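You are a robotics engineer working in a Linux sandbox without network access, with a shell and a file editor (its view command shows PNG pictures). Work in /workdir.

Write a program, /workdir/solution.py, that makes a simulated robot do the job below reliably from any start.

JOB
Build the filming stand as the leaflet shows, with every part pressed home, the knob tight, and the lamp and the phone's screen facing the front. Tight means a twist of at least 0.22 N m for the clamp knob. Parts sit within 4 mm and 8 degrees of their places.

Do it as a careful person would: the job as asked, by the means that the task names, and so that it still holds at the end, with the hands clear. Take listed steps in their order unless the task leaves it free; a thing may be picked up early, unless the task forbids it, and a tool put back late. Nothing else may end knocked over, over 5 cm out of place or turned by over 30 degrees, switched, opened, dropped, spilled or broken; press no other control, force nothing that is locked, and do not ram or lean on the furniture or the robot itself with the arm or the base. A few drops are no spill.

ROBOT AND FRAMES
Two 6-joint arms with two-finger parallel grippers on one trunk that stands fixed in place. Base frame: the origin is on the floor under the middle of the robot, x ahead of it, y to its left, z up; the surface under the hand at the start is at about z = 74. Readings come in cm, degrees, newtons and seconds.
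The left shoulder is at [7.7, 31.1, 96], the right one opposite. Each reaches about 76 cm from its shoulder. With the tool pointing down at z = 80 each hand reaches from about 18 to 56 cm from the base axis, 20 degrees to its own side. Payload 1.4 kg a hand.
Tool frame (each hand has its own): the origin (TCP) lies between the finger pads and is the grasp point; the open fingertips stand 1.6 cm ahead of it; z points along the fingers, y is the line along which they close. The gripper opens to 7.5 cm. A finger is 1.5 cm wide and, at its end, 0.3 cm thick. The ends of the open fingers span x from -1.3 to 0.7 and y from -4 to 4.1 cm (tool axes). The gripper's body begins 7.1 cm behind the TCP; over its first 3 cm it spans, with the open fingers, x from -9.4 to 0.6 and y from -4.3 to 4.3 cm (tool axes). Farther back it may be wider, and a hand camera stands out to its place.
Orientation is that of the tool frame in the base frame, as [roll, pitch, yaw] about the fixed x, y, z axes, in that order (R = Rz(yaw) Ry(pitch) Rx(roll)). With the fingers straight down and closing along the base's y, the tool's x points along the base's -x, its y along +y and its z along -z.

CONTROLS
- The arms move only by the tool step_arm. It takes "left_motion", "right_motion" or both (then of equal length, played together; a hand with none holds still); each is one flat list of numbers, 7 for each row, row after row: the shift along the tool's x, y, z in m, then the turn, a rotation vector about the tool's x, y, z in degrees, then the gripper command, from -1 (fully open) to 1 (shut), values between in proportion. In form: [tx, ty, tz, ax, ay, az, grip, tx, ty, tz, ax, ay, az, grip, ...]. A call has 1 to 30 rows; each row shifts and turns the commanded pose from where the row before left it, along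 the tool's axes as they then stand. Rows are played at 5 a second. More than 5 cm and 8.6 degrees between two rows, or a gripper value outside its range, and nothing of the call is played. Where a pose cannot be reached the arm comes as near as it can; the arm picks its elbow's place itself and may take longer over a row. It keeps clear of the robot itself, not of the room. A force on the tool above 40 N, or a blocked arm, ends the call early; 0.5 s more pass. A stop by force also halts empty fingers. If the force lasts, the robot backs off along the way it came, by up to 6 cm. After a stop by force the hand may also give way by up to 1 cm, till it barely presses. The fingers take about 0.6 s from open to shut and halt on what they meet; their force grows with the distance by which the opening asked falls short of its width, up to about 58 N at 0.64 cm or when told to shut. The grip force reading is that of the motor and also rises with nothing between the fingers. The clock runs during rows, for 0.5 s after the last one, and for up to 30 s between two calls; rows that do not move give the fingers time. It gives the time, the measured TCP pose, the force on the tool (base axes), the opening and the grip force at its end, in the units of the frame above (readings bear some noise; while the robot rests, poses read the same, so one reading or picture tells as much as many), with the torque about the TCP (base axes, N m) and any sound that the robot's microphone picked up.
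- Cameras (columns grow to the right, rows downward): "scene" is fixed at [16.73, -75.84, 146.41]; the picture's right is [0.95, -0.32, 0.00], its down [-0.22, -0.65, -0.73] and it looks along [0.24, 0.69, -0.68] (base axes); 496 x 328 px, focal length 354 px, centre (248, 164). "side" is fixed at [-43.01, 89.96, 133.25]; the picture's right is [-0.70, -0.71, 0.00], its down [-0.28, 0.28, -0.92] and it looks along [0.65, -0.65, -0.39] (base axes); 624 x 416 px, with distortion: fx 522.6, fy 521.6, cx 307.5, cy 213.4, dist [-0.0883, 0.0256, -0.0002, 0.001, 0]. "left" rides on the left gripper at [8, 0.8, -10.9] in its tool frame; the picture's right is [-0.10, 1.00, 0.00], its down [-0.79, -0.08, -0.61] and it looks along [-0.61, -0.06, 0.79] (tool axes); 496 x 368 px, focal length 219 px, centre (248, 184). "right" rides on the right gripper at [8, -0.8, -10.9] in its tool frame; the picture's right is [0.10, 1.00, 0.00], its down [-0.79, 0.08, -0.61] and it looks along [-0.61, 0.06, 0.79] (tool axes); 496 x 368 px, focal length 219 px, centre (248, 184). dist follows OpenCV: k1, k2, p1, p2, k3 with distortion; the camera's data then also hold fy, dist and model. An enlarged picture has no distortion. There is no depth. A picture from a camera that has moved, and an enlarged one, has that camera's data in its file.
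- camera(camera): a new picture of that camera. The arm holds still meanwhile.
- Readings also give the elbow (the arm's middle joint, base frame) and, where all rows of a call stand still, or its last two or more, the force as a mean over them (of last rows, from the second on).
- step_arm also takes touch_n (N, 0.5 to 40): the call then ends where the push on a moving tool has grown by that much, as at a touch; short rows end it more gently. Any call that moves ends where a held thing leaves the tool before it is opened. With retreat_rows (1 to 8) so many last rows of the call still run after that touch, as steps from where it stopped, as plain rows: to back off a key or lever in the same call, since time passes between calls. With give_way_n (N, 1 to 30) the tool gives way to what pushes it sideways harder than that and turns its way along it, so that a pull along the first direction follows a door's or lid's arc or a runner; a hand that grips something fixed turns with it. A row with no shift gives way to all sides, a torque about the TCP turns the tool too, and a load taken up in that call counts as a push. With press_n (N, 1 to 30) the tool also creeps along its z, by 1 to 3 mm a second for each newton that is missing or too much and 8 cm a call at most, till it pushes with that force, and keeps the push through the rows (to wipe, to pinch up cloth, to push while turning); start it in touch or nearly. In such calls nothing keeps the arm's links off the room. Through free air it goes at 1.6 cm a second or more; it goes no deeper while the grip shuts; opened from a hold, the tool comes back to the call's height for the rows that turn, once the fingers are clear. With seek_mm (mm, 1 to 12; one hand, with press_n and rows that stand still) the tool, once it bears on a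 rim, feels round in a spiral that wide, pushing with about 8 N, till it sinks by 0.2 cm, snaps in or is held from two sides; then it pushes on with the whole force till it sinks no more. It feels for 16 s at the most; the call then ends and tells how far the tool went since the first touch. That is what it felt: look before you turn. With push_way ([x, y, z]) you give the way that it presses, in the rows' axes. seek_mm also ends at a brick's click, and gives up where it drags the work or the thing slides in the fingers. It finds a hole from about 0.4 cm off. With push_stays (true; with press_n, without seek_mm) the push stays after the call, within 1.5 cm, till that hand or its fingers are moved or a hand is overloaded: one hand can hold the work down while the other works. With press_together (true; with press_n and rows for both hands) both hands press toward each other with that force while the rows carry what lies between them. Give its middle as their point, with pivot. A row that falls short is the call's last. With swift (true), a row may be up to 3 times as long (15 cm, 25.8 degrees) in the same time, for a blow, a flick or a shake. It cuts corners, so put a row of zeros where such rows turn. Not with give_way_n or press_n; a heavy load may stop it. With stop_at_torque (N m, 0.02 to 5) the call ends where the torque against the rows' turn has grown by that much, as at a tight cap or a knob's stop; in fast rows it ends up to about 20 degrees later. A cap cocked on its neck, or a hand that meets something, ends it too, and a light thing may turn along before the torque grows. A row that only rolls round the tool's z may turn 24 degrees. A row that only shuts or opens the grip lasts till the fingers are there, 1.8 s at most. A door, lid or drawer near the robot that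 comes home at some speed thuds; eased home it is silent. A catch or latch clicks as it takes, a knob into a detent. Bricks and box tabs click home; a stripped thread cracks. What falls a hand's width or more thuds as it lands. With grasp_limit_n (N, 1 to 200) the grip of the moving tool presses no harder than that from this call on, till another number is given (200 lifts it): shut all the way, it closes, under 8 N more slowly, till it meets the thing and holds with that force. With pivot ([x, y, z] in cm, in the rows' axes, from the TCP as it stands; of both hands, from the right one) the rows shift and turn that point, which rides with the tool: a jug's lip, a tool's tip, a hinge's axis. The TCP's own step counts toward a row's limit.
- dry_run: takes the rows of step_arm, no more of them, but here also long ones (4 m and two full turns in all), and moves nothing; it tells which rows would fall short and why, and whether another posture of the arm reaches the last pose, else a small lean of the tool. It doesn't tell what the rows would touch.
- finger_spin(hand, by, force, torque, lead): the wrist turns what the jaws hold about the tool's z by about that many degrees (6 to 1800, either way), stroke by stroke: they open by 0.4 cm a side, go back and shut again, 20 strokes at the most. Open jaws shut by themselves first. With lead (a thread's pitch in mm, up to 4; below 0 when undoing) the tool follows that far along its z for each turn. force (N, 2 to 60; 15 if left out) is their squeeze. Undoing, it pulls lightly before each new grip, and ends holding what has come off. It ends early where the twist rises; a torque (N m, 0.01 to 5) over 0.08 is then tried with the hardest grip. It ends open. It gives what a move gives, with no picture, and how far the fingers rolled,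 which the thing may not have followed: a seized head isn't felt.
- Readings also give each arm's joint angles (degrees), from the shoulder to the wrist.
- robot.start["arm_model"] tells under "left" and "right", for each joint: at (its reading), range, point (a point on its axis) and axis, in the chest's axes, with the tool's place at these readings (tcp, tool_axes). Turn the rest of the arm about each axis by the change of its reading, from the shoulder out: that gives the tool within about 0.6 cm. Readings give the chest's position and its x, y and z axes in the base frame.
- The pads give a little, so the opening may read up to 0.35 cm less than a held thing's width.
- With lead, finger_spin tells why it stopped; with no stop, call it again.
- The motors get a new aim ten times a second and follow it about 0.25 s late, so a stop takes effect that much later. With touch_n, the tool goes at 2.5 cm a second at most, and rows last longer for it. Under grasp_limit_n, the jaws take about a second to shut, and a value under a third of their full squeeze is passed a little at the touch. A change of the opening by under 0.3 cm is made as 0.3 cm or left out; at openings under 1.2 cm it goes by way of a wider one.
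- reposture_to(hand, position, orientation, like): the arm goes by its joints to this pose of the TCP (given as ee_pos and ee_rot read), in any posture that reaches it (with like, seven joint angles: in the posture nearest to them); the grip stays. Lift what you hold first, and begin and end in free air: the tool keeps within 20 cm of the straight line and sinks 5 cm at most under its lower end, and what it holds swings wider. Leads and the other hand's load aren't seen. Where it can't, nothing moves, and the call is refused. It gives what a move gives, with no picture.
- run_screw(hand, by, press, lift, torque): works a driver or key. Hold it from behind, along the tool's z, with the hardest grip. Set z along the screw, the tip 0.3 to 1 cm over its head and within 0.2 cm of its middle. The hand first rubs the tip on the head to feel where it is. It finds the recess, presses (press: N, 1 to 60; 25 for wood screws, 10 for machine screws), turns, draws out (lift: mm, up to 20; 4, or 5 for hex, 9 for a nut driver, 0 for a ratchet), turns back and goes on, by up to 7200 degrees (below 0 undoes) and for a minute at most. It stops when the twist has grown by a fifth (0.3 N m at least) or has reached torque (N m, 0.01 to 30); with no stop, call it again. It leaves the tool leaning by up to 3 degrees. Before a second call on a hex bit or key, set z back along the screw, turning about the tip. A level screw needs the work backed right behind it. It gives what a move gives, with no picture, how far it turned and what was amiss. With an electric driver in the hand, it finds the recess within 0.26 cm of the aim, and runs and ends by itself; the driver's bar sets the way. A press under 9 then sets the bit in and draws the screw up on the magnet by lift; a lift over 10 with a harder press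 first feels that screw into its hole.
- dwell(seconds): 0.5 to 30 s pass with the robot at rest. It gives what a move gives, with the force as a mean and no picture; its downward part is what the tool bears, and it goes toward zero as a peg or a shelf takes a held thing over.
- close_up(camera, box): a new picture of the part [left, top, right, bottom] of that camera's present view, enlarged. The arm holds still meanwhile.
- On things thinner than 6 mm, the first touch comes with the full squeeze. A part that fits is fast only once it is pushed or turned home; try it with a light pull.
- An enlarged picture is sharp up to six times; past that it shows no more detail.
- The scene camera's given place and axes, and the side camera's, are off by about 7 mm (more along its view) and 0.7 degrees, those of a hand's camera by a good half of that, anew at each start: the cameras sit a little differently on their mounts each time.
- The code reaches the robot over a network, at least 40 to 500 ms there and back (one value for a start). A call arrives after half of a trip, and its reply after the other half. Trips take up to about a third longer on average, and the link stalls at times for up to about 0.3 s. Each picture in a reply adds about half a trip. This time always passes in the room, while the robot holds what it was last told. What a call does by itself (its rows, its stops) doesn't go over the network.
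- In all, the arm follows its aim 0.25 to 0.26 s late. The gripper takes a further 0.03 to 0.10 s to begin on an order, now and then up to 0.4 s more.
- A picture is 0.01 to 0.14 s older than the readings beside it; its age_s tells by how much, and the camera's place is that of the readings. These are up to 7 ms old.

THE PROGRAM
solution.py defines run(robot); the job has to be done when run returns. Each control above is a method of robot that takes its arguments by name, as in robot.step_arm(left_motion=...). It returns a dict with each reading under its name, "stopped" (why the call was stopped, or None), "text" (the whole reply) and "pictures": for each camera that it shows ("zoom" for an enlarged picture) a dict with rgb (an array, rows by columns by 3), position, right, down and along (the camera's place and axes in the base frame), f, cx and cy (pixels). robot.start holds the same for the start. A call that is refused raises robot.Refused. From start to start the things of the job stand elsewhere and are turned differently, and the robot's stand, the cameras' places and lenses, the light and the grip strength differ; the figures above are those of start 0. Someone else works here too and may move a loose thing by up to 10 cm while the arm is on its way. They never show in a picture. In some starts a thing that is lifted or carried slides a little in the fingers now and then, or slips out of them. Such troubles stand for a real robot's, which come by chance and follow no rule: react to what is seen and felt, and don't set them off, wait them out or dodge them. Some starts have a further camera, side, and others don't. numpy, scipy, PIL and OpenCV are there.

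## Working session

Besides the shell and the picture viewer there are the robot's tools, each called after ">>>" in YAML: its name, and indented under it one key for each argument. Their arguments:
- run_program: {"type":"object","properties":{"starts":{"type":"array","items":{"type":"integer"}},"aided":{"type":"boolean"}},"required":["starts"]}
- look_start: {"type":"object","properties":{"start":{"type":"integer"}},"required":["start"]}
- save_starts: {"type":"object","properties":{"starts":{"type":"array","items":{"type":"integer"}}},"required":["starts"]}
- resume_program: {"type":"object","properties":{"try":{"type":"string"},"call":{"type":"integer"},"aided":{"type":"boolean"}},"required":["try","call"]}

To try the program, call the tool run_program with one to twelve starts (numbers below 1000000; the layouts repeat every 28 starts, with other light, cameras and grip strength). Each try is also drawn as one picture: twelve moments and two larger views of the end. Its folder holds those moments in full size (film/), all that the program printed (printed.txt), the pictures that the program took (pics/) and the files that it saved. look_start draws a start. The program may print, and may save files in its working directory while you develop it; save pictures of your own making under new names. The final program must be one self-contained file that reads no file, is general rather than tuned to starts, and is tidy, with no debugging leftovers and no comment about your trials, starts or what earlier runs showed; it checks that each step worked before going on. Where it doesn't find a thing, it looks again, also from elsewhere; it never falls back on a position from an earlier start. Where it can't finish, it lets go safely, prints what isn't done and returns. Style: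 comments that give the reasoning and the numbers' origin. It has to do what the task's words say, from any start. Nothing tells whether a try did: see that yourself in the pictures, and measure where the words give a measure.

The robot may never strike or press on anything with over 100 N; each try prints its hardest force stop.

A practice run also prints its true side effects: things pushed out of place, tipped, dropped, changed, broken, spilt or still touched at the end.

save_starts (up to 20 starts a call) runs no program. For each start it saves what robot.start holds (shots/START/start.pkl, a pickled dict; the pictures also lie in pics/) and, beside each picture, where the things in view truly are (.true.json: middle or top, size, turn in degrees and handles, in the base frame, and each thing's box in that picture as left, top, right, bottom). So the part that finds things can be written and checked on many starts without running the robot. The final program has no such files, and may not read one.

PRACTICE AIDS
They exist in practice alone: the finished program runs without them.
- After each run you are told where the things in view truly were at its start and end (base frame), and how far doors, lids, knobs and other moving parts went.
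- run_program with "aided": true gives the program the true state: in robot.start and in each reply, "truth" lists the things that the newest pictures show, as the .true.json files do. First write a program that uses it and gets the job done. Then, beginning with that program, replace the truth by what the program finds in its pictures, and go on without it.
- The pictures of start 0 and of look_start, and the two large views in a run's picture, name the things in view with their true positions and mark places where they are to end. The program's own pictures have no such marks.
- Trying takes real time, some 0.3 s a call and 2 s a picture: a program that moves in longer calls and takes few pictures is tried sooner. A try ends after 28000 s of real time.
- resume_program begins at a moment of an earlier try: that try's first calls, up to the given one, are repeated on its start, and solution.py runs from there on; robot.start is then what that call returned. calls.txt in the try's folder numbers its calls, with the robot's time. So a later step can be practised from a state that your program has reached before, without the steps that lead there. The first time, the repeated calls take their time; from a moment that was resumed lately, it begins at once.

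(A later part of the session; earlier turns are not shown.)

```bash
cd /workdir; cat src/i_search.py
```

```text
from h_plan import *

# --------------------------------------------------------------------------------------
# Finding things wherever and however they lie. Poses are guessed by laying a model edge on
# an edge in a picture, judged by edges and colours in all views, and the best are fitted.
# --------------------------------------------------------------------------------------
# Hue and its half-width, least and most saturation, least and most brightness, with the bench top as
# grey of brightness 1. The ranges hold nine tenths of what each colour shows in light, shade and glare.
COLOURS = {"black": (0, 180, 0, 0.3, 0, 0.68), "dark": (0, 180, 0, 0.15, 0.15, 0.83), "mat": (0, 180, 0, 0.12, 0.7, 1.2),
           "metal": (0, 180, 0, 0.3, 0.5, 9), "light": (0, 180, 0, 0.28, 0.35, 9), "white": (0, 180, 0, 0.14, 1.15, 9),
           "red": (2, 7, 0.3, 1, 0.25, 9), "orange": (24, 4, 0.62, 1, 0.3, 9), "yellow": (40, 4, 0.5, 1, 0.35, 9),
           "blue": (221, 12, 0.3, 1, 0.25, 9), "purple": (290, 45, 0.18, 1, 0.2, 9), "wood": (30, 5, 0.3, 0.58, 0.35, 9),
           "hole": (0, 180, 0.2, 1, 0, 0.9), "led": (0, 180, 0, 0.55, 1.0, 9), "phone": (0, 180, 0, 1, 0, 1.1),
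           "bench": (0, 180, 0, 0.3, 0.65, 1.6)}
SUPPORTS = (WORK_BOARD, PHONE_BLOCK, PHONE_IN_BLOCK, PARTS_BLOCK, BASE)  # flat things that others may lie on
# The holes in which parts stand: 2.2 cm deep for the column, 1.4 for a peg, 1.7 for the phone.
PEG_HOLES = [(PHONE_BLOCK, shift(1.8, 0, 0.8) @ turn(Z, 90)), (PARTS_BLOCK, shift(3, 0, 0.8)), (PARTS_BLOCK, shift(-3, -6, 0.8))]
HOLES = {COLUMN: [(PARTS_BLOCK, shift(-3, 7))], PHONE: [(PHONE_BLOCK, shift(-2, 0, 0.45) @ turn(Z, 90))],
         CRADLE: PEG_HOLES, LAMP: PEG_HOLES, MICROPHONE: PEG_HOLES}
# Things whose front and back have one outline: the colour of the back, and points on it.
BACKS = {PHONE: ("purple", [(x, 0.45, z) for x in range(-6, 7, 2) for z in (3.5, 5, 6)]),
         LAMP: ("black", [(x, 1.0, z) for x in range(-2, 3) for z in (3.2, 4.3, 5.4)])}
DIRECTIONS = np.array([(math.sqrt(1 - z * z) * math.cos(2.4 * k), math.sqrt(1 - z * z) * math.sin(2.4 * k), z)
                       for k, z in enumerate(np.linspace(-0.992, 0.992, 128))])


def likeness(hsv, ranges):
    """1 within a colour's ranges, falling to 0 outside."""
    hue, half, least_s, most_s, least_v, most_v = np.moveaxis(np.asarray(ranges, np.float32), -1, 0)
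    off = np.abs((hsv[..., 0] * np.float32(1.5) - hue + 180) % 360 - 180)
    s, v = hsv[..., 1] / np.float32(250), hsv[..., 2] / np.float32(80)
    excess = np.max([(off - half) / 5, (least_s - s) / 0.1, (s - most_s) / 0.1, (least_v - v) / 0.2, (v - most_v) / 0.2], 0)
    return np.clip(1 - excess, 0, 1)


class Looks:
    """For each direction from which a kind is seen: some points on its edges, on its faces and just outside it."""

    def __init__(self, kind):
        shape, rows = kind.shape, []
        points, normals, colours = surface(shape.solids, shape.reach / 7)
        inner = np.minimum(cKDTree(shape.point).query(points)[0] / 0.25, 1) ** 2
        ranges = np.array([COLOURS[colour] for colour in colours])
        for direction in DIRECTIONS:
            eye = shape.middle + 9000 * direction
            edge, along, out, _ = shape.outline(eye, 1 + len(shape.point) // 400)
            halo = edge + 0.9 * out
            halo = halo[~shape.hides(halo - 50 * direction, eye) & out.any(1)]
            i = np.linspace(0, len(edge) - 1, 56).astype(int)
            area = (0.01 + inner) * np.maximum(normals @ direction, 0) * ~shape.hides(points + 0.02 * normals, eye)
            j = np.searchsorted(np.cumsum(area), (np.arange(24) + 0.5) / 24 * area.sum())
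            rows.append((edge[i], along[i], np.r_[points[j], halo[np.linspace(0, len(halo) - 1, 16).astype(int)]],
                         np.r_[ranges[j], [COLOURS["bench"]] * 16]))
        self.edges, self.along, self.faces, self.ranges = (np.array(column, np.float32) for column in zip(*rows))
        self.keys = [c for c in sorted(set(colours)) if np.mean(colours == c) > 0.15 and c != "phone"]


looks = functools.lru_cache(None)(Looks)


class Clues:
    """A view's edges and colours, and the part of it that the robot and the known things account for."""

    def __init__(self, view, bench):
        self.view = view
        image = view.smooth(0.8)
        gx, gy = (cv2.Sobel(image, cv2.CV_32F, *order, scale=0.25) for order in ((1, 0), (0, 1)))
        size = np.hypot(gx, gy)
        gx, gy = (np.take_along_axis(g, size.argmax(2)[..., None], 2)[..., 0] for g in (gx, gy))
        floor = 2.5 * np.percentile(size.max(2), 35) + 0.04 * image.mean(2)
        edges = cv2.Canny(np.int16(100 * gx / floor), np.int16(100 * gy / floor), 60, 110, L2gradient=True) > 0
        # The direction of an edge is averaged over some pixels, as twice its angle.
        doubled = cv2.GaussianBlur(np.dstack([gx * gx - gy * gy, 2 * gx * gy]), (0, 0), 1.5)
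        angle = (np.arctan2(doubled[..., 1], doubled[..., 0]) / 2 + math.pi / 2) % math.pi
        self.pixels, self.angles = np.argwhere(edges)[:, ::-1], angle[edges]
        # nearness[k]: pixels to the next edge that runs within 17 degrees of k eighths of a half turn.
        self.nearness = np.array([np.minimum(cv2.distanceTransform(
            np.uint8(~(edges & (np.abs((angle * 8 / math.pi - k + 4) % 8 - 4) < 0.75))), cv2.DIST_L2, 3), 255)
            for k in range(8)], np.uint8)
        self.explain(bench.standing())
        grid = np.mgrid[:view.size[0]:6, :view.size[1]:6].reshape(2, -1).T
        ground = view.ground(grid, BOARD)
        grid = grid[bench.on_table(ground) & self.bare[grid[:, 1], grid[:, 0]] & ~TRUNK.hides(ground, view.camera[:3, 3])]
        # Colours are taken against the bench top's grey. That is a little above the median, for most parts are darker.
        # A view that shows little of the bench goes by the camera's last one.
        if len(grid) > 1000 or view.name not in bench.greys:
            bench.greys[view.name] = np.percentile(image[grid[:, 1], grid[:, 0]] if len(grid) > 20 else image.reshape(-1, 3), 60, axis=0)
        self.hsv = np.uint8(np.minimum(cv2.cvtColor(image / bench.greys[view.name], cv2.COLOR_RGB2HSV) * (1 / 1.5, 250, 80), 255))

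    def explain(self, things):
        view = self.view
        view.camera = view.eye.T
        known, filled = np.zeros((2, *view.size[::-1]), np.uint8)

        def fill(mask, shape, T):
            for solid in shape.solids:
                points = apply(T, solid.corners)
                if apply(inv(view.camera), points)[:, 2].min() < 1:
                    points = np.linspace(points[:, None], points, 12).reshape(-1, 3)
                    points = points[apply(inv(view.camera), points)[:, 2] > 0.5]
                if len(points):
                    cv2.fillConvexPoly(mask, cv2.convexHull(np.int32(view.project(points).round())), 1)

        for shape, T in view.covers:
            fill(known, shape, view.camera @ T)
        for centre, radius in view.balls:
            depth = apply(inv(view.camera), centre)[2]
            if depth > radius:
                cv2.circle(known, np.int32(view.project(centre)).tolist(), int(view.f * radius / depth), 1, -1)
        for thing in things:
            if thing.kind is not WORK_BOARD:
                fill(filled if thing.kind in SUPPORTS else known, thing.kind.body, thing.T)
            if thing.kind in SUPPORTS:
                points, along, _, _ = thing.kind.shape.outline(apply(inv(thing.T), view.camera[:3, 3]), 2)
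                ends = apply(thing.T, points[:, None] + along[:, None] * thing.kind.shape.step * np.array([[-1], [1]]))
                cv2.polylines(known, np.int32(view.project(ends).round()), False, 1)
        self.open = cv2.dilate(known, np.ones((5, 5), np.uint8)) == 0
        self.open[[0, -1]] = self.open[:, [0, -1]] = False
        self.bare = self.open & (filled == 0)

    def at(self, pixels):
        pixels = np.clip(np.rint(pixels), 0, self.view.size - 1).astype(int)
        return pixels[..., 1], pixels[..., 0]

    def judge(self, kind, poses, tolerance):
        """For each pose: the matched and the open share of its edges, of its faces and of its surroundings."""
        view, look = self.view, looks(kind)
        T = (inv(view.camera) @ poses).astype(np.float32)
        middle = apply(T, kind.shape.middle[None])[:, 0]
        seen = np.argmin(np.einsum("nij,ni->nj", T[:, :3, :3], middle) @ DIRECTIONS.T, 1)
        points, along, faces = apply(T, look.edges[seen]), look.along[seen] @ np.swapaxes(T[:, :3, :3], 1, 2), apply(T, look.faces[seen])
        depth = np.maximum(points[..., 2:], 1)
        flat = points[..., :2] / depth
        run = along[..., :2] - flat * along[..., 2:]
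        at = self.at(flat * view.f + view.centre)
        off = self.nearness[(np.rint(np.arctan2(run[..., 1], run[..., 0]) * (8 / math.pi)).astype(int) % 8, *at)]
        edges, edges_open = np.exp(-0.5 * (off / (1 + tolerance * view.f / depth[..., 0])) ** 2), self.open[at]
        at = self.at(faces[..., :2] / np.maximum(faces[..., 2:], 1) * view.f + view.centre)
        colours = likeness(self.hsv[at], look.ranges[seen])
        terms = (edges, edges_open), (colours[:, :24], self.open[at][:, :24]), (colours[:, 24:], self.bare[at][:, 24:])
        return np.array([[(value * counts).mean(1), counts.mean(1)] for value, counts in terms])

    def guess(self, kind, bench, level):
        """Poses in which one of the kind's level edges lies on an open edge beside one of its colours."""
        view, look = self.view, looks(kind)
        if kind is LEAFLET:
            # It is full of edges; but it stands behind the board and faces the robot.
            return np.array([bench.board.T @ shift(x, y) @ turn(Z, yaw) @ kind.rests[0]
                             for x, y, yaw in RANDOM.uniform((-25, 24, -15), (25, 44, 15), (2500, 3))])
        seeds = np.flatnonzero(self.open[self.at(self.pixels)] & bench.on_table(view.ground(self.pixels, BOARD + 1)))
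        across = np.c_[-np.sin(self.angles[seeds]), np.cos(self.angles[seeds])]
        beside = self.hsv[self.at(self.pixels[seeds] + np.multiply.outer((-3, 3), across))]
        seeds = seeds[np.max([likeness(beside, COLOURS[key]) for key in look.keys], (0, 1), initial=0) > 0.7]
        if len(seeds) < 15:
            return np.zeros((0, 4, 4))
        seeds = RANDOM.choice(seeds, min(6 * len(seeds), 12000 if kind.shape.reach > 20 else 3500))
        pixels, angles = self.pixels[seeds], self.angles[seeds]
        # The first rest is the most common one. Now and then a small thing leans on another.
        poses = np.array(kind.rests)[RANDOM.integers(len(kind.rests), size=len(seeds)) * (RANDOM.random(len(seeds)) < 0.7)]
        leans = RANDOM.uniform(-0.6, 0.6, len(seeds)) * (RANDOM.random(len(seeds)) < 0.25) * (kind.shape.reach < 8.5)
        poses[:, :3] = rotations(leans[:, None] * np.eye(3)[RANDOM.integers(2, size=len(seeds))]) @ poses[:, :3]
        poses[:, 2, 3] -= apply(poses, kind.body.corners)[..., 2].min(1)
        side = RANDOM.choice(np.flatnonzero(DIRECTIONS[:, 2] > 0.5), len(seeds))
        seen = np.argmax(np.einsum("nij,ni->nj", poses[:, :3, :3], DIRECTIONS[side]) @ DIRECTIONS.T, 1)
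        along = look.along[seen] @ np.swapaxes(poses[:, :3, :3], 1, 2)
        rows, which = np.arange(len(seeds)), (RANDOM.random(along.shape[:2]) * (np.abs(along[..., 2]) < 0.3)).argmax(1)
        point, along = apply(poses, look.edges[seen, which][:, None])[:, 0], along[rows, which]
        height = level(view.ground(pixels, BOARD + point[:, 2])) + point[:, 2]
        spot = view.ground(pixels, height)
        run = view.ground(pixels + np.c_[np.cos(angles), np.sin(angles)], height) - spot
        yaw = np.arctan2(run[:, 1], run[:, 0]) - np.arctan2(along[:, 1], along[:, 0]) + math.pi * RANDOM.integers(2, size=len(seeds))
        motion = np.tile(np.eye(4), (len(seeds), 1, 1))
        motion[:, :3, :3] = rotations(np.outer(yaw, Z))
        motion[:, :3, 3] = spot - apply(motion, point[:, None])[:, 0]
        return motion @ poses


class Search:
    """A search for things in some views. askew: by how many degrees their camera may still be out."""

    def __init__(self, bench, views, tumbled=False, askew=0.0):
        self.bench, self.tumbled, self.askew, self.clues = bench, tumbled, askew, [Clues(view, bench) for view in views]
        self._map_heights()

    def _map_heights(self):
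        """Heights of what a thing may lie on, on a grid of 0.25 cm; each is shrunk by one cell."""
        self.heights = np.full((480, 720), TABLE, np.float32)
        solids = [apply(t.T, solid.corners) for t in self.bench.standing() if t.kind is not LEAFLET for solid in t.kind.body.solids]
        for corners in sorted(solids, key=lambda corners: corners[:, 2].max()):
            # Nothing lies on what is as narrow and tall as the stand or the phone.
            if corners[:, 2].max() < BOARD + 4:
                cv2.fillConvexPoly(self.heights, cv2.convexHull(np.int32(4 * corners[:, [1, 0]] + (360.5, 0.5))), corners[:, 2].max())
        self.heights = cv2.erode(self.heights, np.ones((3, 3), np.uint8))

    def level(self, points):
        cells = np.clip(np.rint(4 * points[..., :2] + (0, 360)), 0, (479, 719)).astype(int)
        return self.heights[cells[..., 0], cells[..., 1]]

    def dropped(self, kind, poses):
        probes = apply(poses, kind.probes[:120])
        poses = poses.copy()
        poses[:, 2, 3] += (self.level(probes) - probes[..., 2]).max(1)
        return poses

    def odds(self, kind, poses):
        """Unless it has fallen, a thing needs more evidence for lying otherwise than steadily or standing in a hole."""
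        return np.where((np.abs(poses[:, 2, 2] - kind.rests[0][2, 2]) < 0.5) | (poses[:, 2, 2] > 0.9) | self.tumbled, 1, 0.7)

    def matches(self, kind, poses, tolerance, clues=None):
        """For each pose: how well its edges match, and how well its colours do. What no view shows matches poorly."""
        sums = np.tile(np.array([[[0.06], [0.3]], [[0.06], [0.3]], [[0.06], [0.1]]]), len(poses))
        middles = apply(poses, kind.shape.middle[None])[:, 0]
        for clue in clues or self.clues:
            view = clue.view
            margin = kind.shape.reach * view.f / np.linalg.norm(middles - view.camera[:3, 3], axis=1)
            near = np.flatnonzero(view.holds(view.project(middles), -0.7 * margin[:, None]))
            if len(near):
                sums[..., near] += clue.judge(kind, poses[near], tolerance)
        edges, colours, halo = sums[:, 0] / sums[:, 1]
        return edges, (0.2 + 0.8 * colours) * (0.3 + 0.7 * halo)

    def judge(self, kind, poses, tolerance, clues=None):
        return np.prod(self.matches(kind, poses, tolerance, clues), 0) * self.odds(kind, poses)

    def unlike(self, kind, poses, scores, count):
        """The best few poses that differ from each other."""
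        order, chosen = np.argsort(-scores), []
        marks = kind.shape.middle + 0.6 * np.diag(kind.shape.high - kind.shape.middle)
        places = apply(poses[order], marks)
        while len(order) and len(chosen) < count:
            chosen.append(order[0])
            twins = apply(poses[order[0]] @ kind.symmetries, marks)
            far = np.linalg.norm(places[:, None] - twins, axis=-1).max(2).min(1) > 0.4 + 0.15 * kind.shape.reach
            order, places = order[far], places[far]
        return poses[chosen]

    def flattened(self, kind, T):
        """A pose laid flat in the nearest of the kind's ways to rest, and the angle that this takes."""
        ups = (np.array(kind.rests)[:, None] @ kind.symmetries)[..., 2, :3].reshape(-1, 3) @ T[:3, :3].T
        flat = about(apply(T, kind.shape.middle), swing(ups[ups[:, 2].argmax()], Z)) @ T
        return self.dropped(kind, flat[None])[0], apart(T, flat)[1]

    def refine(self, kind, poses, lean):
        """Let each pose creep toward a better match, leaning too if it may."""
        reach, middle = kind.shape.reach, kind.shape.middle
        for scale in (1.0, 0.8, 0.6, 0.4, 0.25):
            step = scale * (0.25 + 0.04 * reach)
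            trials = np.repeat(poses, 40, 0)
            noise = RANDOM.normal(size=(len(trials), 5)) * (RANDOM.random((len(trials), 5)) < 0.6)
            noise[::40] = 0
            centres = apply(trials, middle[None])[:, 0] + step * noise[:, :3] * (1, 1, 0)
            trials[:, :3, :3] = rotations(noise[:, [3, 4, 2]] * (0.15 * scale * lean, 0.15 * scale * lean, step / reach)) @ trials[:, :3, :3]
            trials[:, :3, 3] = centres - trials[:, :3, :3] @ middle
            trials = self.dropped(kind, trials)
            scores = self.judge(kind, trials, 0.6 * step).reshape(-1, 40)
            poses = trials.reshape(-1, 40, 4, 4)[np.arange(len(poses)), scores.argmax(1)]
        return poses, scores.max(1)

    def showing(self, kind, T, share=0.25):
        """The views that hold a good part of a thing at a pose, the sharpest first."""
        probes = apply(T, kind.probes)
        views = [(clue.view, clue.view.holds(clue.view.project(probes)).mean()) for clue in self.clues]
        views.sort(key=lambda pair: -pair[1] ** 2 * pair[0].f / norm(pair[0].camera[:3, 3] - T[:3, 3]))
        return [view for view, part in views if part > share]

    def best(self, kind, *hints):
        """The likeliest pose of one more thing of this kind, as a fit with a score; hints are tried as well."""
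        self._map_heights()
        tolerance, guesses = 0.15 + 0.03 * kind.shape.reach, []
        for clue in self.clues:
            clue.explain(self.bench.standing())
            # The phone can only stand in its slot, unless it has fallen.
            poses = clue.guess(kind, self.bench, self.level) if kind is not PHONE or self.tumbled else ()
            if len(poses):
                guesses += list(poses[np.argsort(-self.judge(kind, poses, tolerance, [clue]))[:150]])
        poses = [block.T @ hole @ turn(Z, angle) for holder, hole in HOLES.get(kind, []) for block in self.bench.all(holder)
                 for angle in range(0, 90 if kind is PHONE else 360 // kind.turns, 90)]
        if poses:
            poses = list(self.unlike(kind, np.array(poses), self.judge(kind, np.array(poses), tolerance), 2))
        results = [self.weigh(kind, T, 1) for T in poses + list(hints)]
        if guesses:
            guesses, leans = self.dropped(kind, np.array(guesses)), kind not in SUPPORTS and kind is not LEAFLET
            guesses = self.unlike(kind, guesses, self.judge(kind, guesses, tolerance), 12)
            for lean in range(1 + leans):
                leaders = self.unlike(kind, *self.refine(kind, guesses, lean), 2)
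                # A thing turned end for end or on its back has much the same outline, so these are tried too.
                flips = [about(kind.shape.middle, turn(axis, 180)) for axis in (X, Y, Z)]
                flips = [T for T in leaders[0] @ np.array(flips)
                         if kind is not LEAFLET and max(rest[2, :3] @ T[2, :3] for rest in kind.rests) > 0.8]
                for T in self.unlike(kind, *self.refine(kind, np.array([*leaders, *flips]), lean), 3):
                    results.append(self.weigh(kind, T, 4 if lean else 0.7))
                    # Leaning takes more evidence where nothing known props the thing up.
                    flat, angle = self.flattened(kind, results[-1].T)
                    laid = self.dropped(kind, results[-1].T[None])[0]
                    if lean and apply(laid, kind.shape.middle)[2] > apply(flat, kind.shape.middle)[2] - 0.05:
                        results[-1].score *= 0.72
        best = max(results, key=lambda result: result.score, default=Fit(None, None, None, 0, 0))
        # It is clear how the thing lies unless another way to lie at that place fits nearly as well.
        rivals = [r.score for r in results if norm(np.ptp(apply(np.array([r.T, best.T]), kind.shape.middle[None]), axis=0)) < 3
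                  and min(apart(r.T, best.T @ S)[1] for S in kind.symmetries) > 25]
        best.clear = best.score > 1.25 * max(rivals, default=0) and (kind not in BACKS or self.facing(kind, best.T) > 0.08)
        return best

    def weigh(self, kind, T, lean):
        """Fit a pose, which may lean by some degrees, and score it. Each view may be 1 mm out, so each has its own say."""
        views, items, hiders = self.showing(kind, T, 0.1)[:5], [(kind.shape, np.eye(4))], self.bench.hiders()
        if kind in BACKS and self.facing(kind, T) < 0:
            T = T @ turn(Z, 180)
        play = 0.2 + 0.02 * kind.shape.reach
        cov = spread(play, play, play, lean + self.askew, lean + self.askew, 3)
        # To a camera that is askew, a thing on the table is nearer or further than it seems.
        sight = math.radians(self.askew) * (T[:3, 3] - self.clues[0].view.camera[:3, 3])
        cov[:3, :3] += np.outer(sight, sight)
        result = fit(views, items, T, cov, hiders)
        singles = [fit([view], items, result.T, spread(0.1, 0.1, 0.1, 0.4, 0.4, 0.4), hiders, rounds=2) for view in views]
        support = sum(f.support * f.count for f in singles) / (10 + sum(f.count for f in singles))
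        result.witness = max(zip(views, singles), key=lambda pair: pair[1].support * min(pair[1].count, 120), default=[None])[0]
        # Colour has already picked the candidates; between them, edges tell best.
        (edges,), (look,) = self.matches(kind, result.T[None], 0.1)
        result.score = support * edges ** 2 * math.sqrt(look) * self.odds(kind, result.T[None])[0]
        return result

    def facing(self, kind, T):
        """Above 0 if the views show the back's colour on the back rather than on the front."""
        colour, back = BACKS[kind]
        evidence, hiders = 0.0, self.bench.hiders(*self.bench.all(kind))
        for clue, side in itertools.product(self.clues, (1, -1)):
            points = apply(T, np.array(back) * (1, side, 1))
            squarely = max(0, side * T[:3, 1] @ unit(clue.view.camera[:3, 3] - points.mean(0)) - 0.15)
            alike = likeness(clue.hsv[clue.at(clue.view.project(points))], COLOURS[colour])
            evidence += side * squarely * np.mean((alike - 0.45) * clue.view.unhidden(points, hiders))
        return evidence

    def admit(self, views):
        """Take in more views, and let the known things in them correct their cameras."""
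        for view in views:
            view.camera = view.eye.T
            self.clues.append(Clues(view, self.bench))
            self.check(view)

    def check(self, view):
        for thing in sorted(self.bench.standing(), key=lambda t: -t.shape.reach):
            if thing.kind is WORK_BOARD or thing.sure and view.holds(view.project(apply(thing.T, thing.kind.probes))).mean() > 0.25:
                self.bench.observe(view, thing, least=0.45)

    def collect(self, kinds, least):
        """Seek things of these kinds; returns the kinds that were not found.

        The large ones come first, for parts lie on them, and the leaflet has pictures of parts. Then
        the best fit is always believed first, so that no weak one covers another thing.
        """
        missing = []
        for large in (True, False):
            wanted, fits = [kind for kind in kinds if (kind in SUPPORTS or kind is LEAFLET) == large], {}
            while wanted:
                for kind in wanted:
                    fits[kind] = fits.get(kind) or self.best(PHONE_IN_BLOCK if kind is PHONE_BLOCK else kind)
                kind = max(wanted, key=lambda k: fits[k].score)
                if fits[kind].score < least:
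                    break
                wanted.remove(kind)
                thing = self.adopt(kind, fits.pop(kind))
                fits = {k: f for k, f in fits.items()
                        if not f.score or thing.kind.body.distance(apply(inv(thing.T) @ f.T, k.probes)).min() > 0.3}
            missing += wanted
        return missing

    def settled(self, kind, T):
        """A fitted pose laid on what is under it, flat if it nearly is, and how far that may be out."""
        laid, angle = self.flattened(kind, T)
        flat = kind in SUPPORTS or angle < 3.5
        if not flat:
            laid = self.dropped(kind, T[None])[0]
        if kind in SUPPORTS:
            return laid, spread(2, 2, 0.03, 0.1, 0.1, 3)
        # What would have to be lifted far for that stands in a hole.
        if laid[2, 3] > T[2, 3] + 0.9:
            return T, spread(2, 2, 0.3, 5, 5, 5)
        return laid, spread(2, 2, 0.1, 2, 2, 5) if flat else spread(2, 2, 0.1 + 0.03 * kind.shape.reach, 5, 5, 5)

    def adopt(self, kind, result, thing=None):
        """Believe a fit: tie the thing to the camera that bears it out best, then let the other views check it."""
        bench, views = self.bench, self.showing(kind, result.T)
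        T, cov = self.settled(kind, result.T)
        if thing is None:
            thing = Thing(kind, bench.room, T, cov)
            bench.things.append(thing)
        thing.reset(bench.room, T, cov)
        thing.sure = result.clear and result.score > (0.28 if kind in SUPPORTS else 0.38)
        if result.witness:
            H = thing.jacobian(T[:3, 3]) - result.witness.eye.jacobian(T[:3, 3])
            bench.belief.update(H, inv(result.cov), inv(result.cov) @ between(T, result.T), spread(0.06, 0.06, 0.1, 0.5, 0.5, 0.4))
        for view in views[:5]:
            if view is not result.witness:
                bench.observe(view, thing)
        return thing


def find_board(clue):
    """The board's edges are faint, but all round them its grey is bluer and darker than the table's beige."""
    view, along = clue.view, (np.arange(14) + 0.5) / 7 - 1
    rims = [[(42 * a, s * (17.5 + out), 0) for a in along] for out in (-1.2, 1.2) for s in (1, -1)]
    ends = [[(s * (42 + out), 17.5 * a, 0) for a in along] for out in (-1.2, 1.2) for s in (1, -1)]
    pairs = np.concatenate([np.reshape(rims, (2, -1, 3)), np.reshape(ends, (2, -1, 3))], 1)
    # A plan of the table in cells of 0.5 cm, from x = -20 and y = -90.
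    pixels = view.project(np.dstack([*np.mgrid[-20:110:0.5, -90:90:0.5], np.full((260, 360), BOARD - 0.3)]))
    plan = np.log(view.sample(pixels, 1.0) + 5)
    blue, light = plan[..., 2] - plan[..., 0], np.where(clue.open[clue.at(pixels)], plan[..., 1], np.nan)
    x, y = (np.ravel(cells)[:, None] for cells in np.mgrid[90:180, 110:250])
    best = 0.0, None
    for yaw in np.arange(-110, -69.9, 1.25):
        inside, outside = ((x + dx, y + dy) for dx, dy, _ in np.rint(2 * apply(turn(Z, yaw), pairs)).astype(int).transpose(0, 2, 1))
        bluer, darker = blue[inside] - blue[outside], light[outside] - light[inside]
        score = ((bluer > 0.05) & (bluer < 0.3) & (darker > 0.03) & (darker < 0.45)).mean(1)
        near = score > score.max() - 0.03
        if score.max() > best[0]:
            best = score.max(), shift(np.median(x[near]) / 2 - 20, np.median(y[near]) / 2 - 90, TABLE) @ turn(Z, yaw)
    return best
```

```bash
cd /workdir; cat src/g_bench.py; cat src/e_belief.py
```

```text
from f_arm import *

# --------------------------------------------------------------------------------------
# The workplace as a whole: looking at things, and finding a free way among them.
# --------------------------------------------------------------------------------------
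SLIP = spread(0.5, 0.05, 0.5, 2, 9, 2)            # how a thing may slide between the pads, in the tool's axes
NUDGE = spread(0.8, 0.8, 0, 0, 0, 8)              # how a thing may be pushed about on the table
SEATED = spread(0.04, 0.04, 0.04, 0.6, 0.6, 1.5)  # the play of a part in its seat
SEEN = 0.35                                       # the share of a thing's edges that a picture has to bear out
ATTITUDES = np.array([turn(Y, -outward) @ turn(X, sideways) @ turn(Z, yaw) @ turn(Y, 180) for outward in range(-30, 71, 10)
                      for sideways in range(-60, 61, 20) for yaw in range(-120, 121, 30)])


class Bench:
    def __init__(self, robot):
        self.robot, self.room, self.things = robot, Room(), []
        self.belief, self.reserved, self.unseen, self.greys = self.room.belief, [], [], {}
        self.arms = {side: Arm(robot, side, self.room) for side in SIDES}
        self.arms["left"].twin, self.arms["right"].twin = self.arms["right"], self.arms["left"]
        self.lenses = robot.start["pictures"]
        self.eyes = {name: self.arms[name].eye if name in SIDES else
                     Frame(self.room, camera_pose(picture), spread(0.6, 0.6, 0.6, 0.6, 0.6, 0.6))
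                     for name, picture in self.lenses.items()}

    def add(self, kind, T, cov):
        self.things.append(Thing(kind, self.room, T, cov))
        return self.things[-1]

    @property
    def board(self):
        return next(t for t in self.things if t.kind is WORK_BOARD)

    def all(self, kind):
        return [t for t in self.things if t.kind is kind]

    def standing(self):
        return [t for t in self.things if not isinstance(t.parent, Arm)]

    def on_table(self, points):
        """Roughly: the table goes on for 20 cm round the board, but for 4 cm only at the robot's side."""
        if not self.all(WORK_BOARD):
            return (np.abs(points[..., :2] - (48, 0)) < (34, 68)).all(-1)
        return (np.abs(apply(inv(self.board.T), points)[..., :2] - (0, 5)) < (62, 30)).all(-1)

    def lay(self, thing):
        """A thing lies loose from now on. What lies on the board goes along if the board is pushed."""
        on_board = (np.abs(apply(inv(self.board.T), thing.middle)[:2]) < (42, 17.5)).all()
        thing.hand_to(self.board if on_board else self.room)

    def loose(self, thing):
        return thing.parent in (self.room, self.board)

    def rides_on(self, thing, other):
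        return isinstance(thing, Thing) and (thing.parent is other or self.rides_on(thing.parent, other))

    # ---- looking

    def view(self, name, picture):
        """Wrap a picture with its camera and with what the robot hides in it."""
        arm = self.arms.get(name)
        if arm:
            arm.moved_to(camera_pose(picture) @ inv(arm.mount))
        covers = [(hand_outline(round(a.width, 1), a is not arm), inv(self.eyes[name].T) @ a.T) for a in self.arms.values()]
        covers.append((TRUNK, inv(self.eyes[name].T)))
        balls = [ball for a in self.arms.values() if a is not arm
                 for ball in zip(arm_balls(a.frames(a.q))[:LINK_BALLS], BALL_RADII)]
        view = View(picture, self.eyes[name].T, covers, balls)
        view.eye, view.name = self.eyes[name], name
        return view

    def picture(self, name, points=None, margin=1.0):
        """A new picture, enlarged round some points with a margin in cm."""
        lens = View(self.lenses[name], self.eyes[name].T)
        if points is None:
            half, middle = lens.size / 2, lens.size / 2
        else:
            pixels = np.clip(lens.project(points), 0, lens.size)
            near = max(np.linalg.norm(points - lens.camera[:3, 3], axis=1).min(), 5)
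            half = np.ptp(pixels, axis=0) / 2 + margin * lens.f / near
            # An enlarged picture is sharp up to six times.
            half = lens.size / 2 * np.clip((half / (lens.size / 2)).max(), 1 / 6, 1)
            middle = np.clip((pixels.min(0) + pixels.max(0)) / 2, half, lens.size - half)
        corners = [int(round(v)) for v in (*(middle - half), *(middle + half))]
        return self.view(name, self.robot.call("close_up", camera=name, box=corners)["pictures"]["zoom"])

    def keep(self, view):
        """Pin a view's camera to the room, so that the view stays of use after the arm has moved on."""
        view.eye = Frame(view.eye, np.eye(4), np.zeros((6, 6)))
        view.eye.hand_to(self.room)
        return view

    def hiders(self, *but):
        return [(t.kind.body, t.T) for t in self.things if t not in but and t.kind is not WORK_BOARD]

    def observe(self, view, thing, jump=None, riders=(), least=SEEN):
        """Fit a thing in a view and, if enough of its edges are there, believe it. Returns the fit.

        jump: the covariance of a slip or a push that the thing may or may not have had.
        riders: things that are fitted as one with it; together they are harder to mistake.
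        """
        T, view.camera = thing.T, view.eye.T
        H = thing.jacobian(T[:3, 3]) - view.eye.jacobian(T[:3, 3])
        others = [(t.shape, t.T) for t in self.things if t not in (thing, *riders) and t.kind is not WORK_BOARD]
        # However sharp the picture, the shapes and the lens are true to 0.15 mm across, 0.4 % in range.
        sight = thing.middle - view.camera[:3, 3]
        floor = spread(0.015, 0.015, 0.015, 0.15, 0.15, 0.15) + 4 * SEATED * bool(riders)
        floor[:3, :3] += 0.004 ** 2 * np.outer(sight, sight)
        if self.edge_on(view, thing):
            floor, jump = floor + in_axes(T, spread(0.6, 0, 0.6, 0, 5, 0)), None
        if thing.kind.soft and isinstance(thing.parent, Arm) and view.eye is thing.parent.eye:
            floor[:3, :3] += 0.02 ** 2 * np.outer(sight, sight)
            self.see_squash(view, thing, others)
        prior, items = self.belief.covariance(H) + floor, [(t.shape, inv(T) @ t.T) for t in (thing, *riders)]
        result = fit([view], items, T, prior, others)
        if jump is not None:
            wider = prior + in_axes(thing.parent.T, jump)
            afar = max((fit([view], items, T, wider, others, start, wide=start is None) for start in (result.T, None, None)),
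                       key=lambda option: option.support)
            change = between(T, afar.T)
            surprise = change @ inv(prior + afar.cov) @ change
            better = afar.support > result.support + (-0.02 if surprise > 25 else 0.07)
            # A few edge points can be fitted almost anywhere.
            if better and afar.support >= least and afar.count > 35:
                thing.loosen(jump)
                result, prior = afar, wider
        if result.support >= least:
            self.believe(H, T, prior, result, floor)
        return result

    def edge_on(self, view, thing):
        """Seen from within its own plane, the phone shows little of where in that plane it is."""
        return thing.kind is PHONE and abs(unit(thing.middle - view.eye.T[:3, 3]) @ thing.T[:3, 1]) < 0.25

    def see_squash(self, view, thing, others):
        """Foam flattens evenly between the pads, to 1.7 mm more than the opening reads, but may also keep round."""
        across, whole = thing.local[1, :3], thing.kind.shape
        flattening = 1 - (thing.parent.width + 0.17) / np.ptp(whole.corners[:, 0])
        flat = Shape(moved(whole.solids, pose(np.eye(3) - flattening * np.outer(across, across))), 0.08)
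        cov = spread(0.2, 0.2, 0.2, 3, 3, 3)
        thing.squashed = max((flat, whole), key=lambda shape: fit([view], [(shape, np.eye(4))], thing.T, cov, others).support)

    def believe(self, H, T, prior, result, floor):
        self.belief.update(H, result.information, (result.information + inv(prior)) @ between(T, result.T), floor)

    def rests_like(self, thing, T):
        """A thing has come to rest with the height and the lean of this pose."""
        goal = nudge(thing.T, np.r_[0, 0, T[2, 3] - thing.T[2, 3], rotvec(swing(thing.T[:3, :3] @ T[2, :3], Z)[:3, :3])])
        information = inv(spread(1e3, 1e3, 0.02, 0.1, 0.1, 1e4))
        self.belief.update(thing.jacobian(thing.T[:3, 3]), information, information @ between(thing.T, goal), 0)

    def calibrate_eye(self, arm):
        """Find where the hand's camera truly sits, from the fingers in its picture."""
        fingers = Shape(finger(1, arm.width) + finger(-1, arm.width))
        view = self.picture(arm.side, apply(arm.T, fingers.corners[fingers.corners[:, 2] > -2]), 1.5)
        view.covers = []
        T = arm.T
        H = arm.jacobian(T[:3, 3]) - arm.eye.jacobian(T[:3, 3])
        floor = spread(0.03, 0.02, 0.05, 0.3, 0.3, 0.3)
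        prior = self.belief.covariance(H) + floor
        result = fit([view], [(fingers, np.eye(4))], T, prior)
        if result.support > 0.4:
            self.believe(H, T, prior, result, floor)
        return result

    # ---- clearance

    def obstacles(self, *but):
        return [(t.kind.body, t.T) for t in self.standing() if t not in but] + self.unseen

    def gaps(self, points, radii, obstacles, table=True):
        """For each row of balls: the least distance to the table and the obstacles, up to 4 cm."""
        gap = np.minimum((points[..., 2] - radii - TABLE).min(-1), 4.0) if table else np.full(len(points), 4.0)
        low, high = points.min(-2), points.max(-2)
        for shape, T in obstacles:
            corners = apply(T, shape.corners)
            lower, upper = corners.min(0) - 4 - radii.max(), corners.max(0) + 4 + radii.max()
            rows = np.flatnonzero(((high > lower) & (low < upper)).all(-1))
            row, ball = np.nonzero(((points[rows] > lower) & (points[rows] < upper)).all(-1))
            if len(row):
                np.minimum.at(gap, rows[row], shape.distance(apply(inv(T), points[rows[row], ball])) - radii[ball])
        return gap

    def hand_gaps(self, tools, opening, obstacles):
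        return self.gaps(apply(tools, hand_points(opening)), HAND[:, 3], obstacles + [(TRUNK, np.eye(4))])

    def thing_gaps(self, kind, poses, obstacles):
        return self.gaps(apply(poses, kind.probes), np.zeros(len(kind.probes)), obstacles)

    def arm_gaps(self, arm, frames, obstacles, other=True):
        """The links against the things and the trunk, the hand against its upper arm, and all against the other arm."""
        balls = arm_balls(frames)
        gap = np.minimum(self.gaps(balls[:, :LINK_BALLS], BALL_RADII[:LINK_BALLS], obstacles),
                         (TRUNK.distance(balls[:, 6:LINK_BALLS]) - BALL_RADII[6:LINK_BALLS]).min(-1) + 1)
        gap = np.minimum(gap, ball_gaps(balls, balls)[:, :UPPER_BALLS, LINK_BALLS:].min((1, 2)) + 1)
        if other:
            gap = np.minimum(gap, ball_gaps(balls, arm_balls(arm.twin.frames(arm.twin.q))).min((1, 2)) - 1)
        return gap

    def clearance(self, arm, Q, other=True):
        frames = arm.frames(Q)
        obstacles = self.obstacles() + [(t.kind.body, t.T) for t in self.things if other and t.parent is arm.twin]
        gap = np.minimum(self.arm_gaps(arm, frames, obstacles, other),
                         self.hand_gaps(frames[:, 6], max(arm.width, arm.opening), obstacles))
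        if arm.load:
            gap = np.minimum(gap, self.thing_gaps(arm.load.kind, frames[:, 6] @ arm.load.local, obstacles))
        return gap

    # ---- going places

    def route(self, arm, goal):
        """Joint waypoints to the goal that keep 2 cm clear, or near the ends as clear as these are."""
        ends = np.array([arm.q, goal])
        tools, end_gaps = arm.frames(ends)[:, 6], self.clearance(arm, ends)

        def lifted(end, height):
            return np.clip(arm.joints(shift(z=max(0, height - tools[end, 2, 3])) @ tools[end]), LOW + 1, HIGH - 1)

        def candidates():
            yield []
            for rise in (3, 6, 9, 13, 17, 22):
                height = tools[:, 2, 3].min() + rise
                yield [lifted(0, height), lifted(1, height)]
            for rise in (2, 5, 9):
                height = tools[:, 2, 3].max() + rise
                yield [lifted(0, height), lifted(1, height)]
            for attempt in range(120):
                up = [lifted(end, tools[end, 2, 3] + RANDOM.uniform(0, 14)) for end in (0, 1)]
                via = (up[0] + up[1]) / 2 + (RANDOM.normal(size=6) * (8, 8, 10, 15, 10, 25) - (0, 8, 5, 0, 0, 0)) * (0.4 + attempt / 70)
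                yield [up[0], np.clip(via, LOW + 1, HIGH - 1), up[1]]

        best = -np.inf, None
        for vias in candidates():
            way = np.array([arm.q, *vias, goal])
            marks = np.r_[0, np.cumsum(np.abs(np.diff(way, axis=0)) @ (0.7, 0.6, 0.6, 0.4, 0.3, 0.15) + 1e-6)]
            stops = np.linspace(0, marks[-1], 3 + int(marks[-1] / 2))
            Q = np.array([np.interp(stops, marks, joint) for joint in way.T]).T
            needed = np.minimum(2.0, np.minimum(end_gaps[0] + 0.08 * stops, end_gaps[1] + 0.08 * stops[::-1]) - 0.25)
            spare = (self.clearance(arm, Q) - needed).min()
            if spare >= 0:
                return Q[1:]
            best = max(best, (spare, Q[1:]), key=lambda option: option[0])
        if best[0] < -1.0:
            raise Trouble(f"no free way for the {arm.side} arm")
        return best[1]

    def go(self, arm, T, speed=1.0):
        goal = arm.joints(T)
        if leeway(goal) < -1:
            raise Trouble(f"out of the {arm.side} arm's reach")
        if not arm.follow(self.route(arm, goal), speed):
            raise Trouble(f"the {arm.side} arm was stopped on its way")

    def park(self, arm):
        """Out to the arm's own side and a little back, where it is in the way of neither the other arm nor the cameras."""
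        T = shift(*foot(arm.side)) @ turn(Z, 105 * SIDES[arm.side]) @ shift(19, 0, 4) @ turn(Y, 180)
        if apart(arm.T, T)[0] > 4:
            self.go(arm, T)

    def stretch(self, arm):
        """Straight ahead of the arm's foot, high over the table."""
        self.go(arm, shift(*foot(arm.side)) @ shift(26, 0, 4) @ turn(Y, 180))

    def viewpoints(self, point, distance, avoid, busy=None):
        """Arms and tool poses from which a hand's camera has a clear sight of a point, the best first."""
        options, hiders = [], self.hiders() + [(TRUNK, np.eye(4))]
        for arm in [busy.twin] if busy else self.arms.values():
            # The fingers fill the lower half of the picture, so the point goes into the upper half.
            sight = apply(arm.eye.local, distance * unit(Z - 0.38 * Y))
            tools = shift(*point) @ turn(Z, heading(point - foot(arm.side))) @ ATTITUDES @ shift(*-sight)
            Q, rays = arm.joints(tools, True), unit(apply(tools, arm.eye.local[None, :3, 3])[:, 0] - point)
            cost = 10 * (1 - rays[:, 2]) + 5 / np.maximum(leeway(Q), 1) + np.abs(Q - arm.q).max(1) / 100
            for eye in avoid:
                cost += 6 * np.clip((rays @ unit(eye - point) - 0.85) / 0.15, 0, 1)
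            good = np.flatnonzero(leeway(Q) > 3)
            options += [(cost[i], arm, tools[i], rays[i]) for i in good[self.clearance(arm, Q[good], bool(busy)) > 2]]
        if busy:
            hiders.append((hand_outline(round(busy.width, 1), True), busy.T))
        for _, arm, T, ray in sorted(options, key=lambda option: option[0]):
            line = point + np.outer(np.arange(5, distance - 5), ray)
            if self.gaps(line[None], np.zeros(len(line)), hiders)[0] > 0.7:
                yield arm, T

    def go_look(self, point, distance, avoid=(), busy=None):
        """Bring a hand's camera over a point, this near if it can, and unlike the eyes to avoid. A busy arm stays."""
        for further in (0, 6, 12, 18):
            for arm, T in self.viewpoints(point, distance + further, avoid, busy):
                if not busy:
                    self.park(arm.twin)
                self.go(arm, T)
                return arm
        raise Trouble("no place to look from")
from d_parts import *

# --------------------------------------------------------------------------------------
# What is known, and how well. The arms read some degrees off and the cameras sit askew, so
# one Kalman filter holds their errors together with the places of all things. Each picture
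# then corrects whichever of them is most in doubt.
# --------------------------------------------------------------------------------------
class Belief:
    def __init__(self):
        self.x, self.P = np.zeros(0), np.zeros((0, 0))

    def add(self, cov):
        """New variables; returns their slot."""
        slot = slice(len(self.x), len(self.x) + len(cov))
        self.x, self.P = np.pad(self.x, (0, len(cov))), np.pad(self.P, (0, len(cov)))
        self.P[slot, slot] = cov
        return slot

    def zeros(self):
        return np.zeros((6, len(self.x)))

    def covariance(self, H):
        return H @ self.P @ H.T

    def define(self, slot, H, noise):
        """Let a slot's error be H times the present errors, plus some noise."""
        shared, own = H @ self.P, self.covariance(H) + noise
        self.x[slot], self.P[slot], self.P[:, slot] = 0, shared, shared.T
        self.P[slot, slot] = own

    def fade(self, slot, keep, cov):
        """Let a slot forget part of its value and tend back to its first covariance."""
        self.x[slot] *= keep
        self.P[slot] *= keep
        self.P[:, slot] *= keep
        self.P[slot, slot] += (1 - keep ** 2) * cov

    def update(self, H, information, evidence, floor):
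        """Take in a measurement of H x in information form; it is never trusted beyond the floor."""
        gain = self.P @ H.T @ inv(np.eye(len(H)) + information @ (self.covariance(H) + floor))
        self.x += gain @ evidence
        self.P -= gain @ information @ H @ self.P
        self.P = (self.P + self.P.T) / 2


def turned(T):
    """Carries a twist from a frame's own axes to its parent's."""
    return np.kron(np.eye(2), T[:3, :3])


def in_axes(T, cov):
    """A covariance given in a frame's own axes, in those of its parent."""
    return turned(T) @ cov @ turned(T).T


class Room:
    """The parent of all frames that ride on nothing."""

    def __init__(self):
        self.belief, self.T = Belief(), np.eye(4)

    def jacobian(self, point):
        return self.belief.zeros()


class Frame:
    """A pose in a parent frame, known but for a small twist."""

    def __init__(self, parent, local, cov):
        self.belief, self.parent, self.anchor = parent.belief, parent, local
        self.slot = self.belief.add(cov)

    @property
    def local(self):
        return nudge(self.anchor, self.belief.x[self.slot])

    @property
    def T(self):
        return self.parent.T @ self.local

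    def jacobian(self, point):
        """The twist about a point in the room that each of the filter's variables gives this frame."""
        H = self.parent.jacobian(point)
        H[:, self.slot] += lever(point - self.T[:3, 3]) @ turned(self.parent.T)
        return H

    def reset(self, parent, local, cov):
        """Start anew from a pose in a parent frame."""
        self.parent, self.anchor = parent, local
        self.belief.define(self.slot, self.belief.zeros(), cov)

    def hand_to(self, parent):
        """Ride on another frame from now on, from the same pose and with the same doubts."""
        T = self.T
        H = turned(parent.T).T @ (self.jacobian(T[:3, 3]) - parent.jacobian(T[:3, 3]))
        self.belief.define(self.slot, H, 0)
        self.parent, self.anchor = parent, inv(parent.T) @ T

    def loosen(self, cov):
        """It may have moved in its parent frame by this much."""
        self.belief.P[self.slot, self.slot] += cov


class Thing(Frame):
    def __init__(self, kind, parent, local, cov):
        super().__init__(parent, local, cov)
        self.kind, self.name, self.squashed = kind, kind.name, None
        self.sure = False     # a search has left no doubt of what it is and how it lies
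        self.checked = False  # seen from near since it last may have moved
        self.tumbled = False  # it has fallen, and may lie any way up

    @property
    def shape(self):
        return self.squashed if self.squashed and not isinstance(self.parent, (Room, Thing)) else self.kind.shape

    @property
    def middle(self):
        return apply(self.T, self.kind.shape.middle)

    @property
    def corners(self):
        return apply(self.T, self.kind.body.corners)
```

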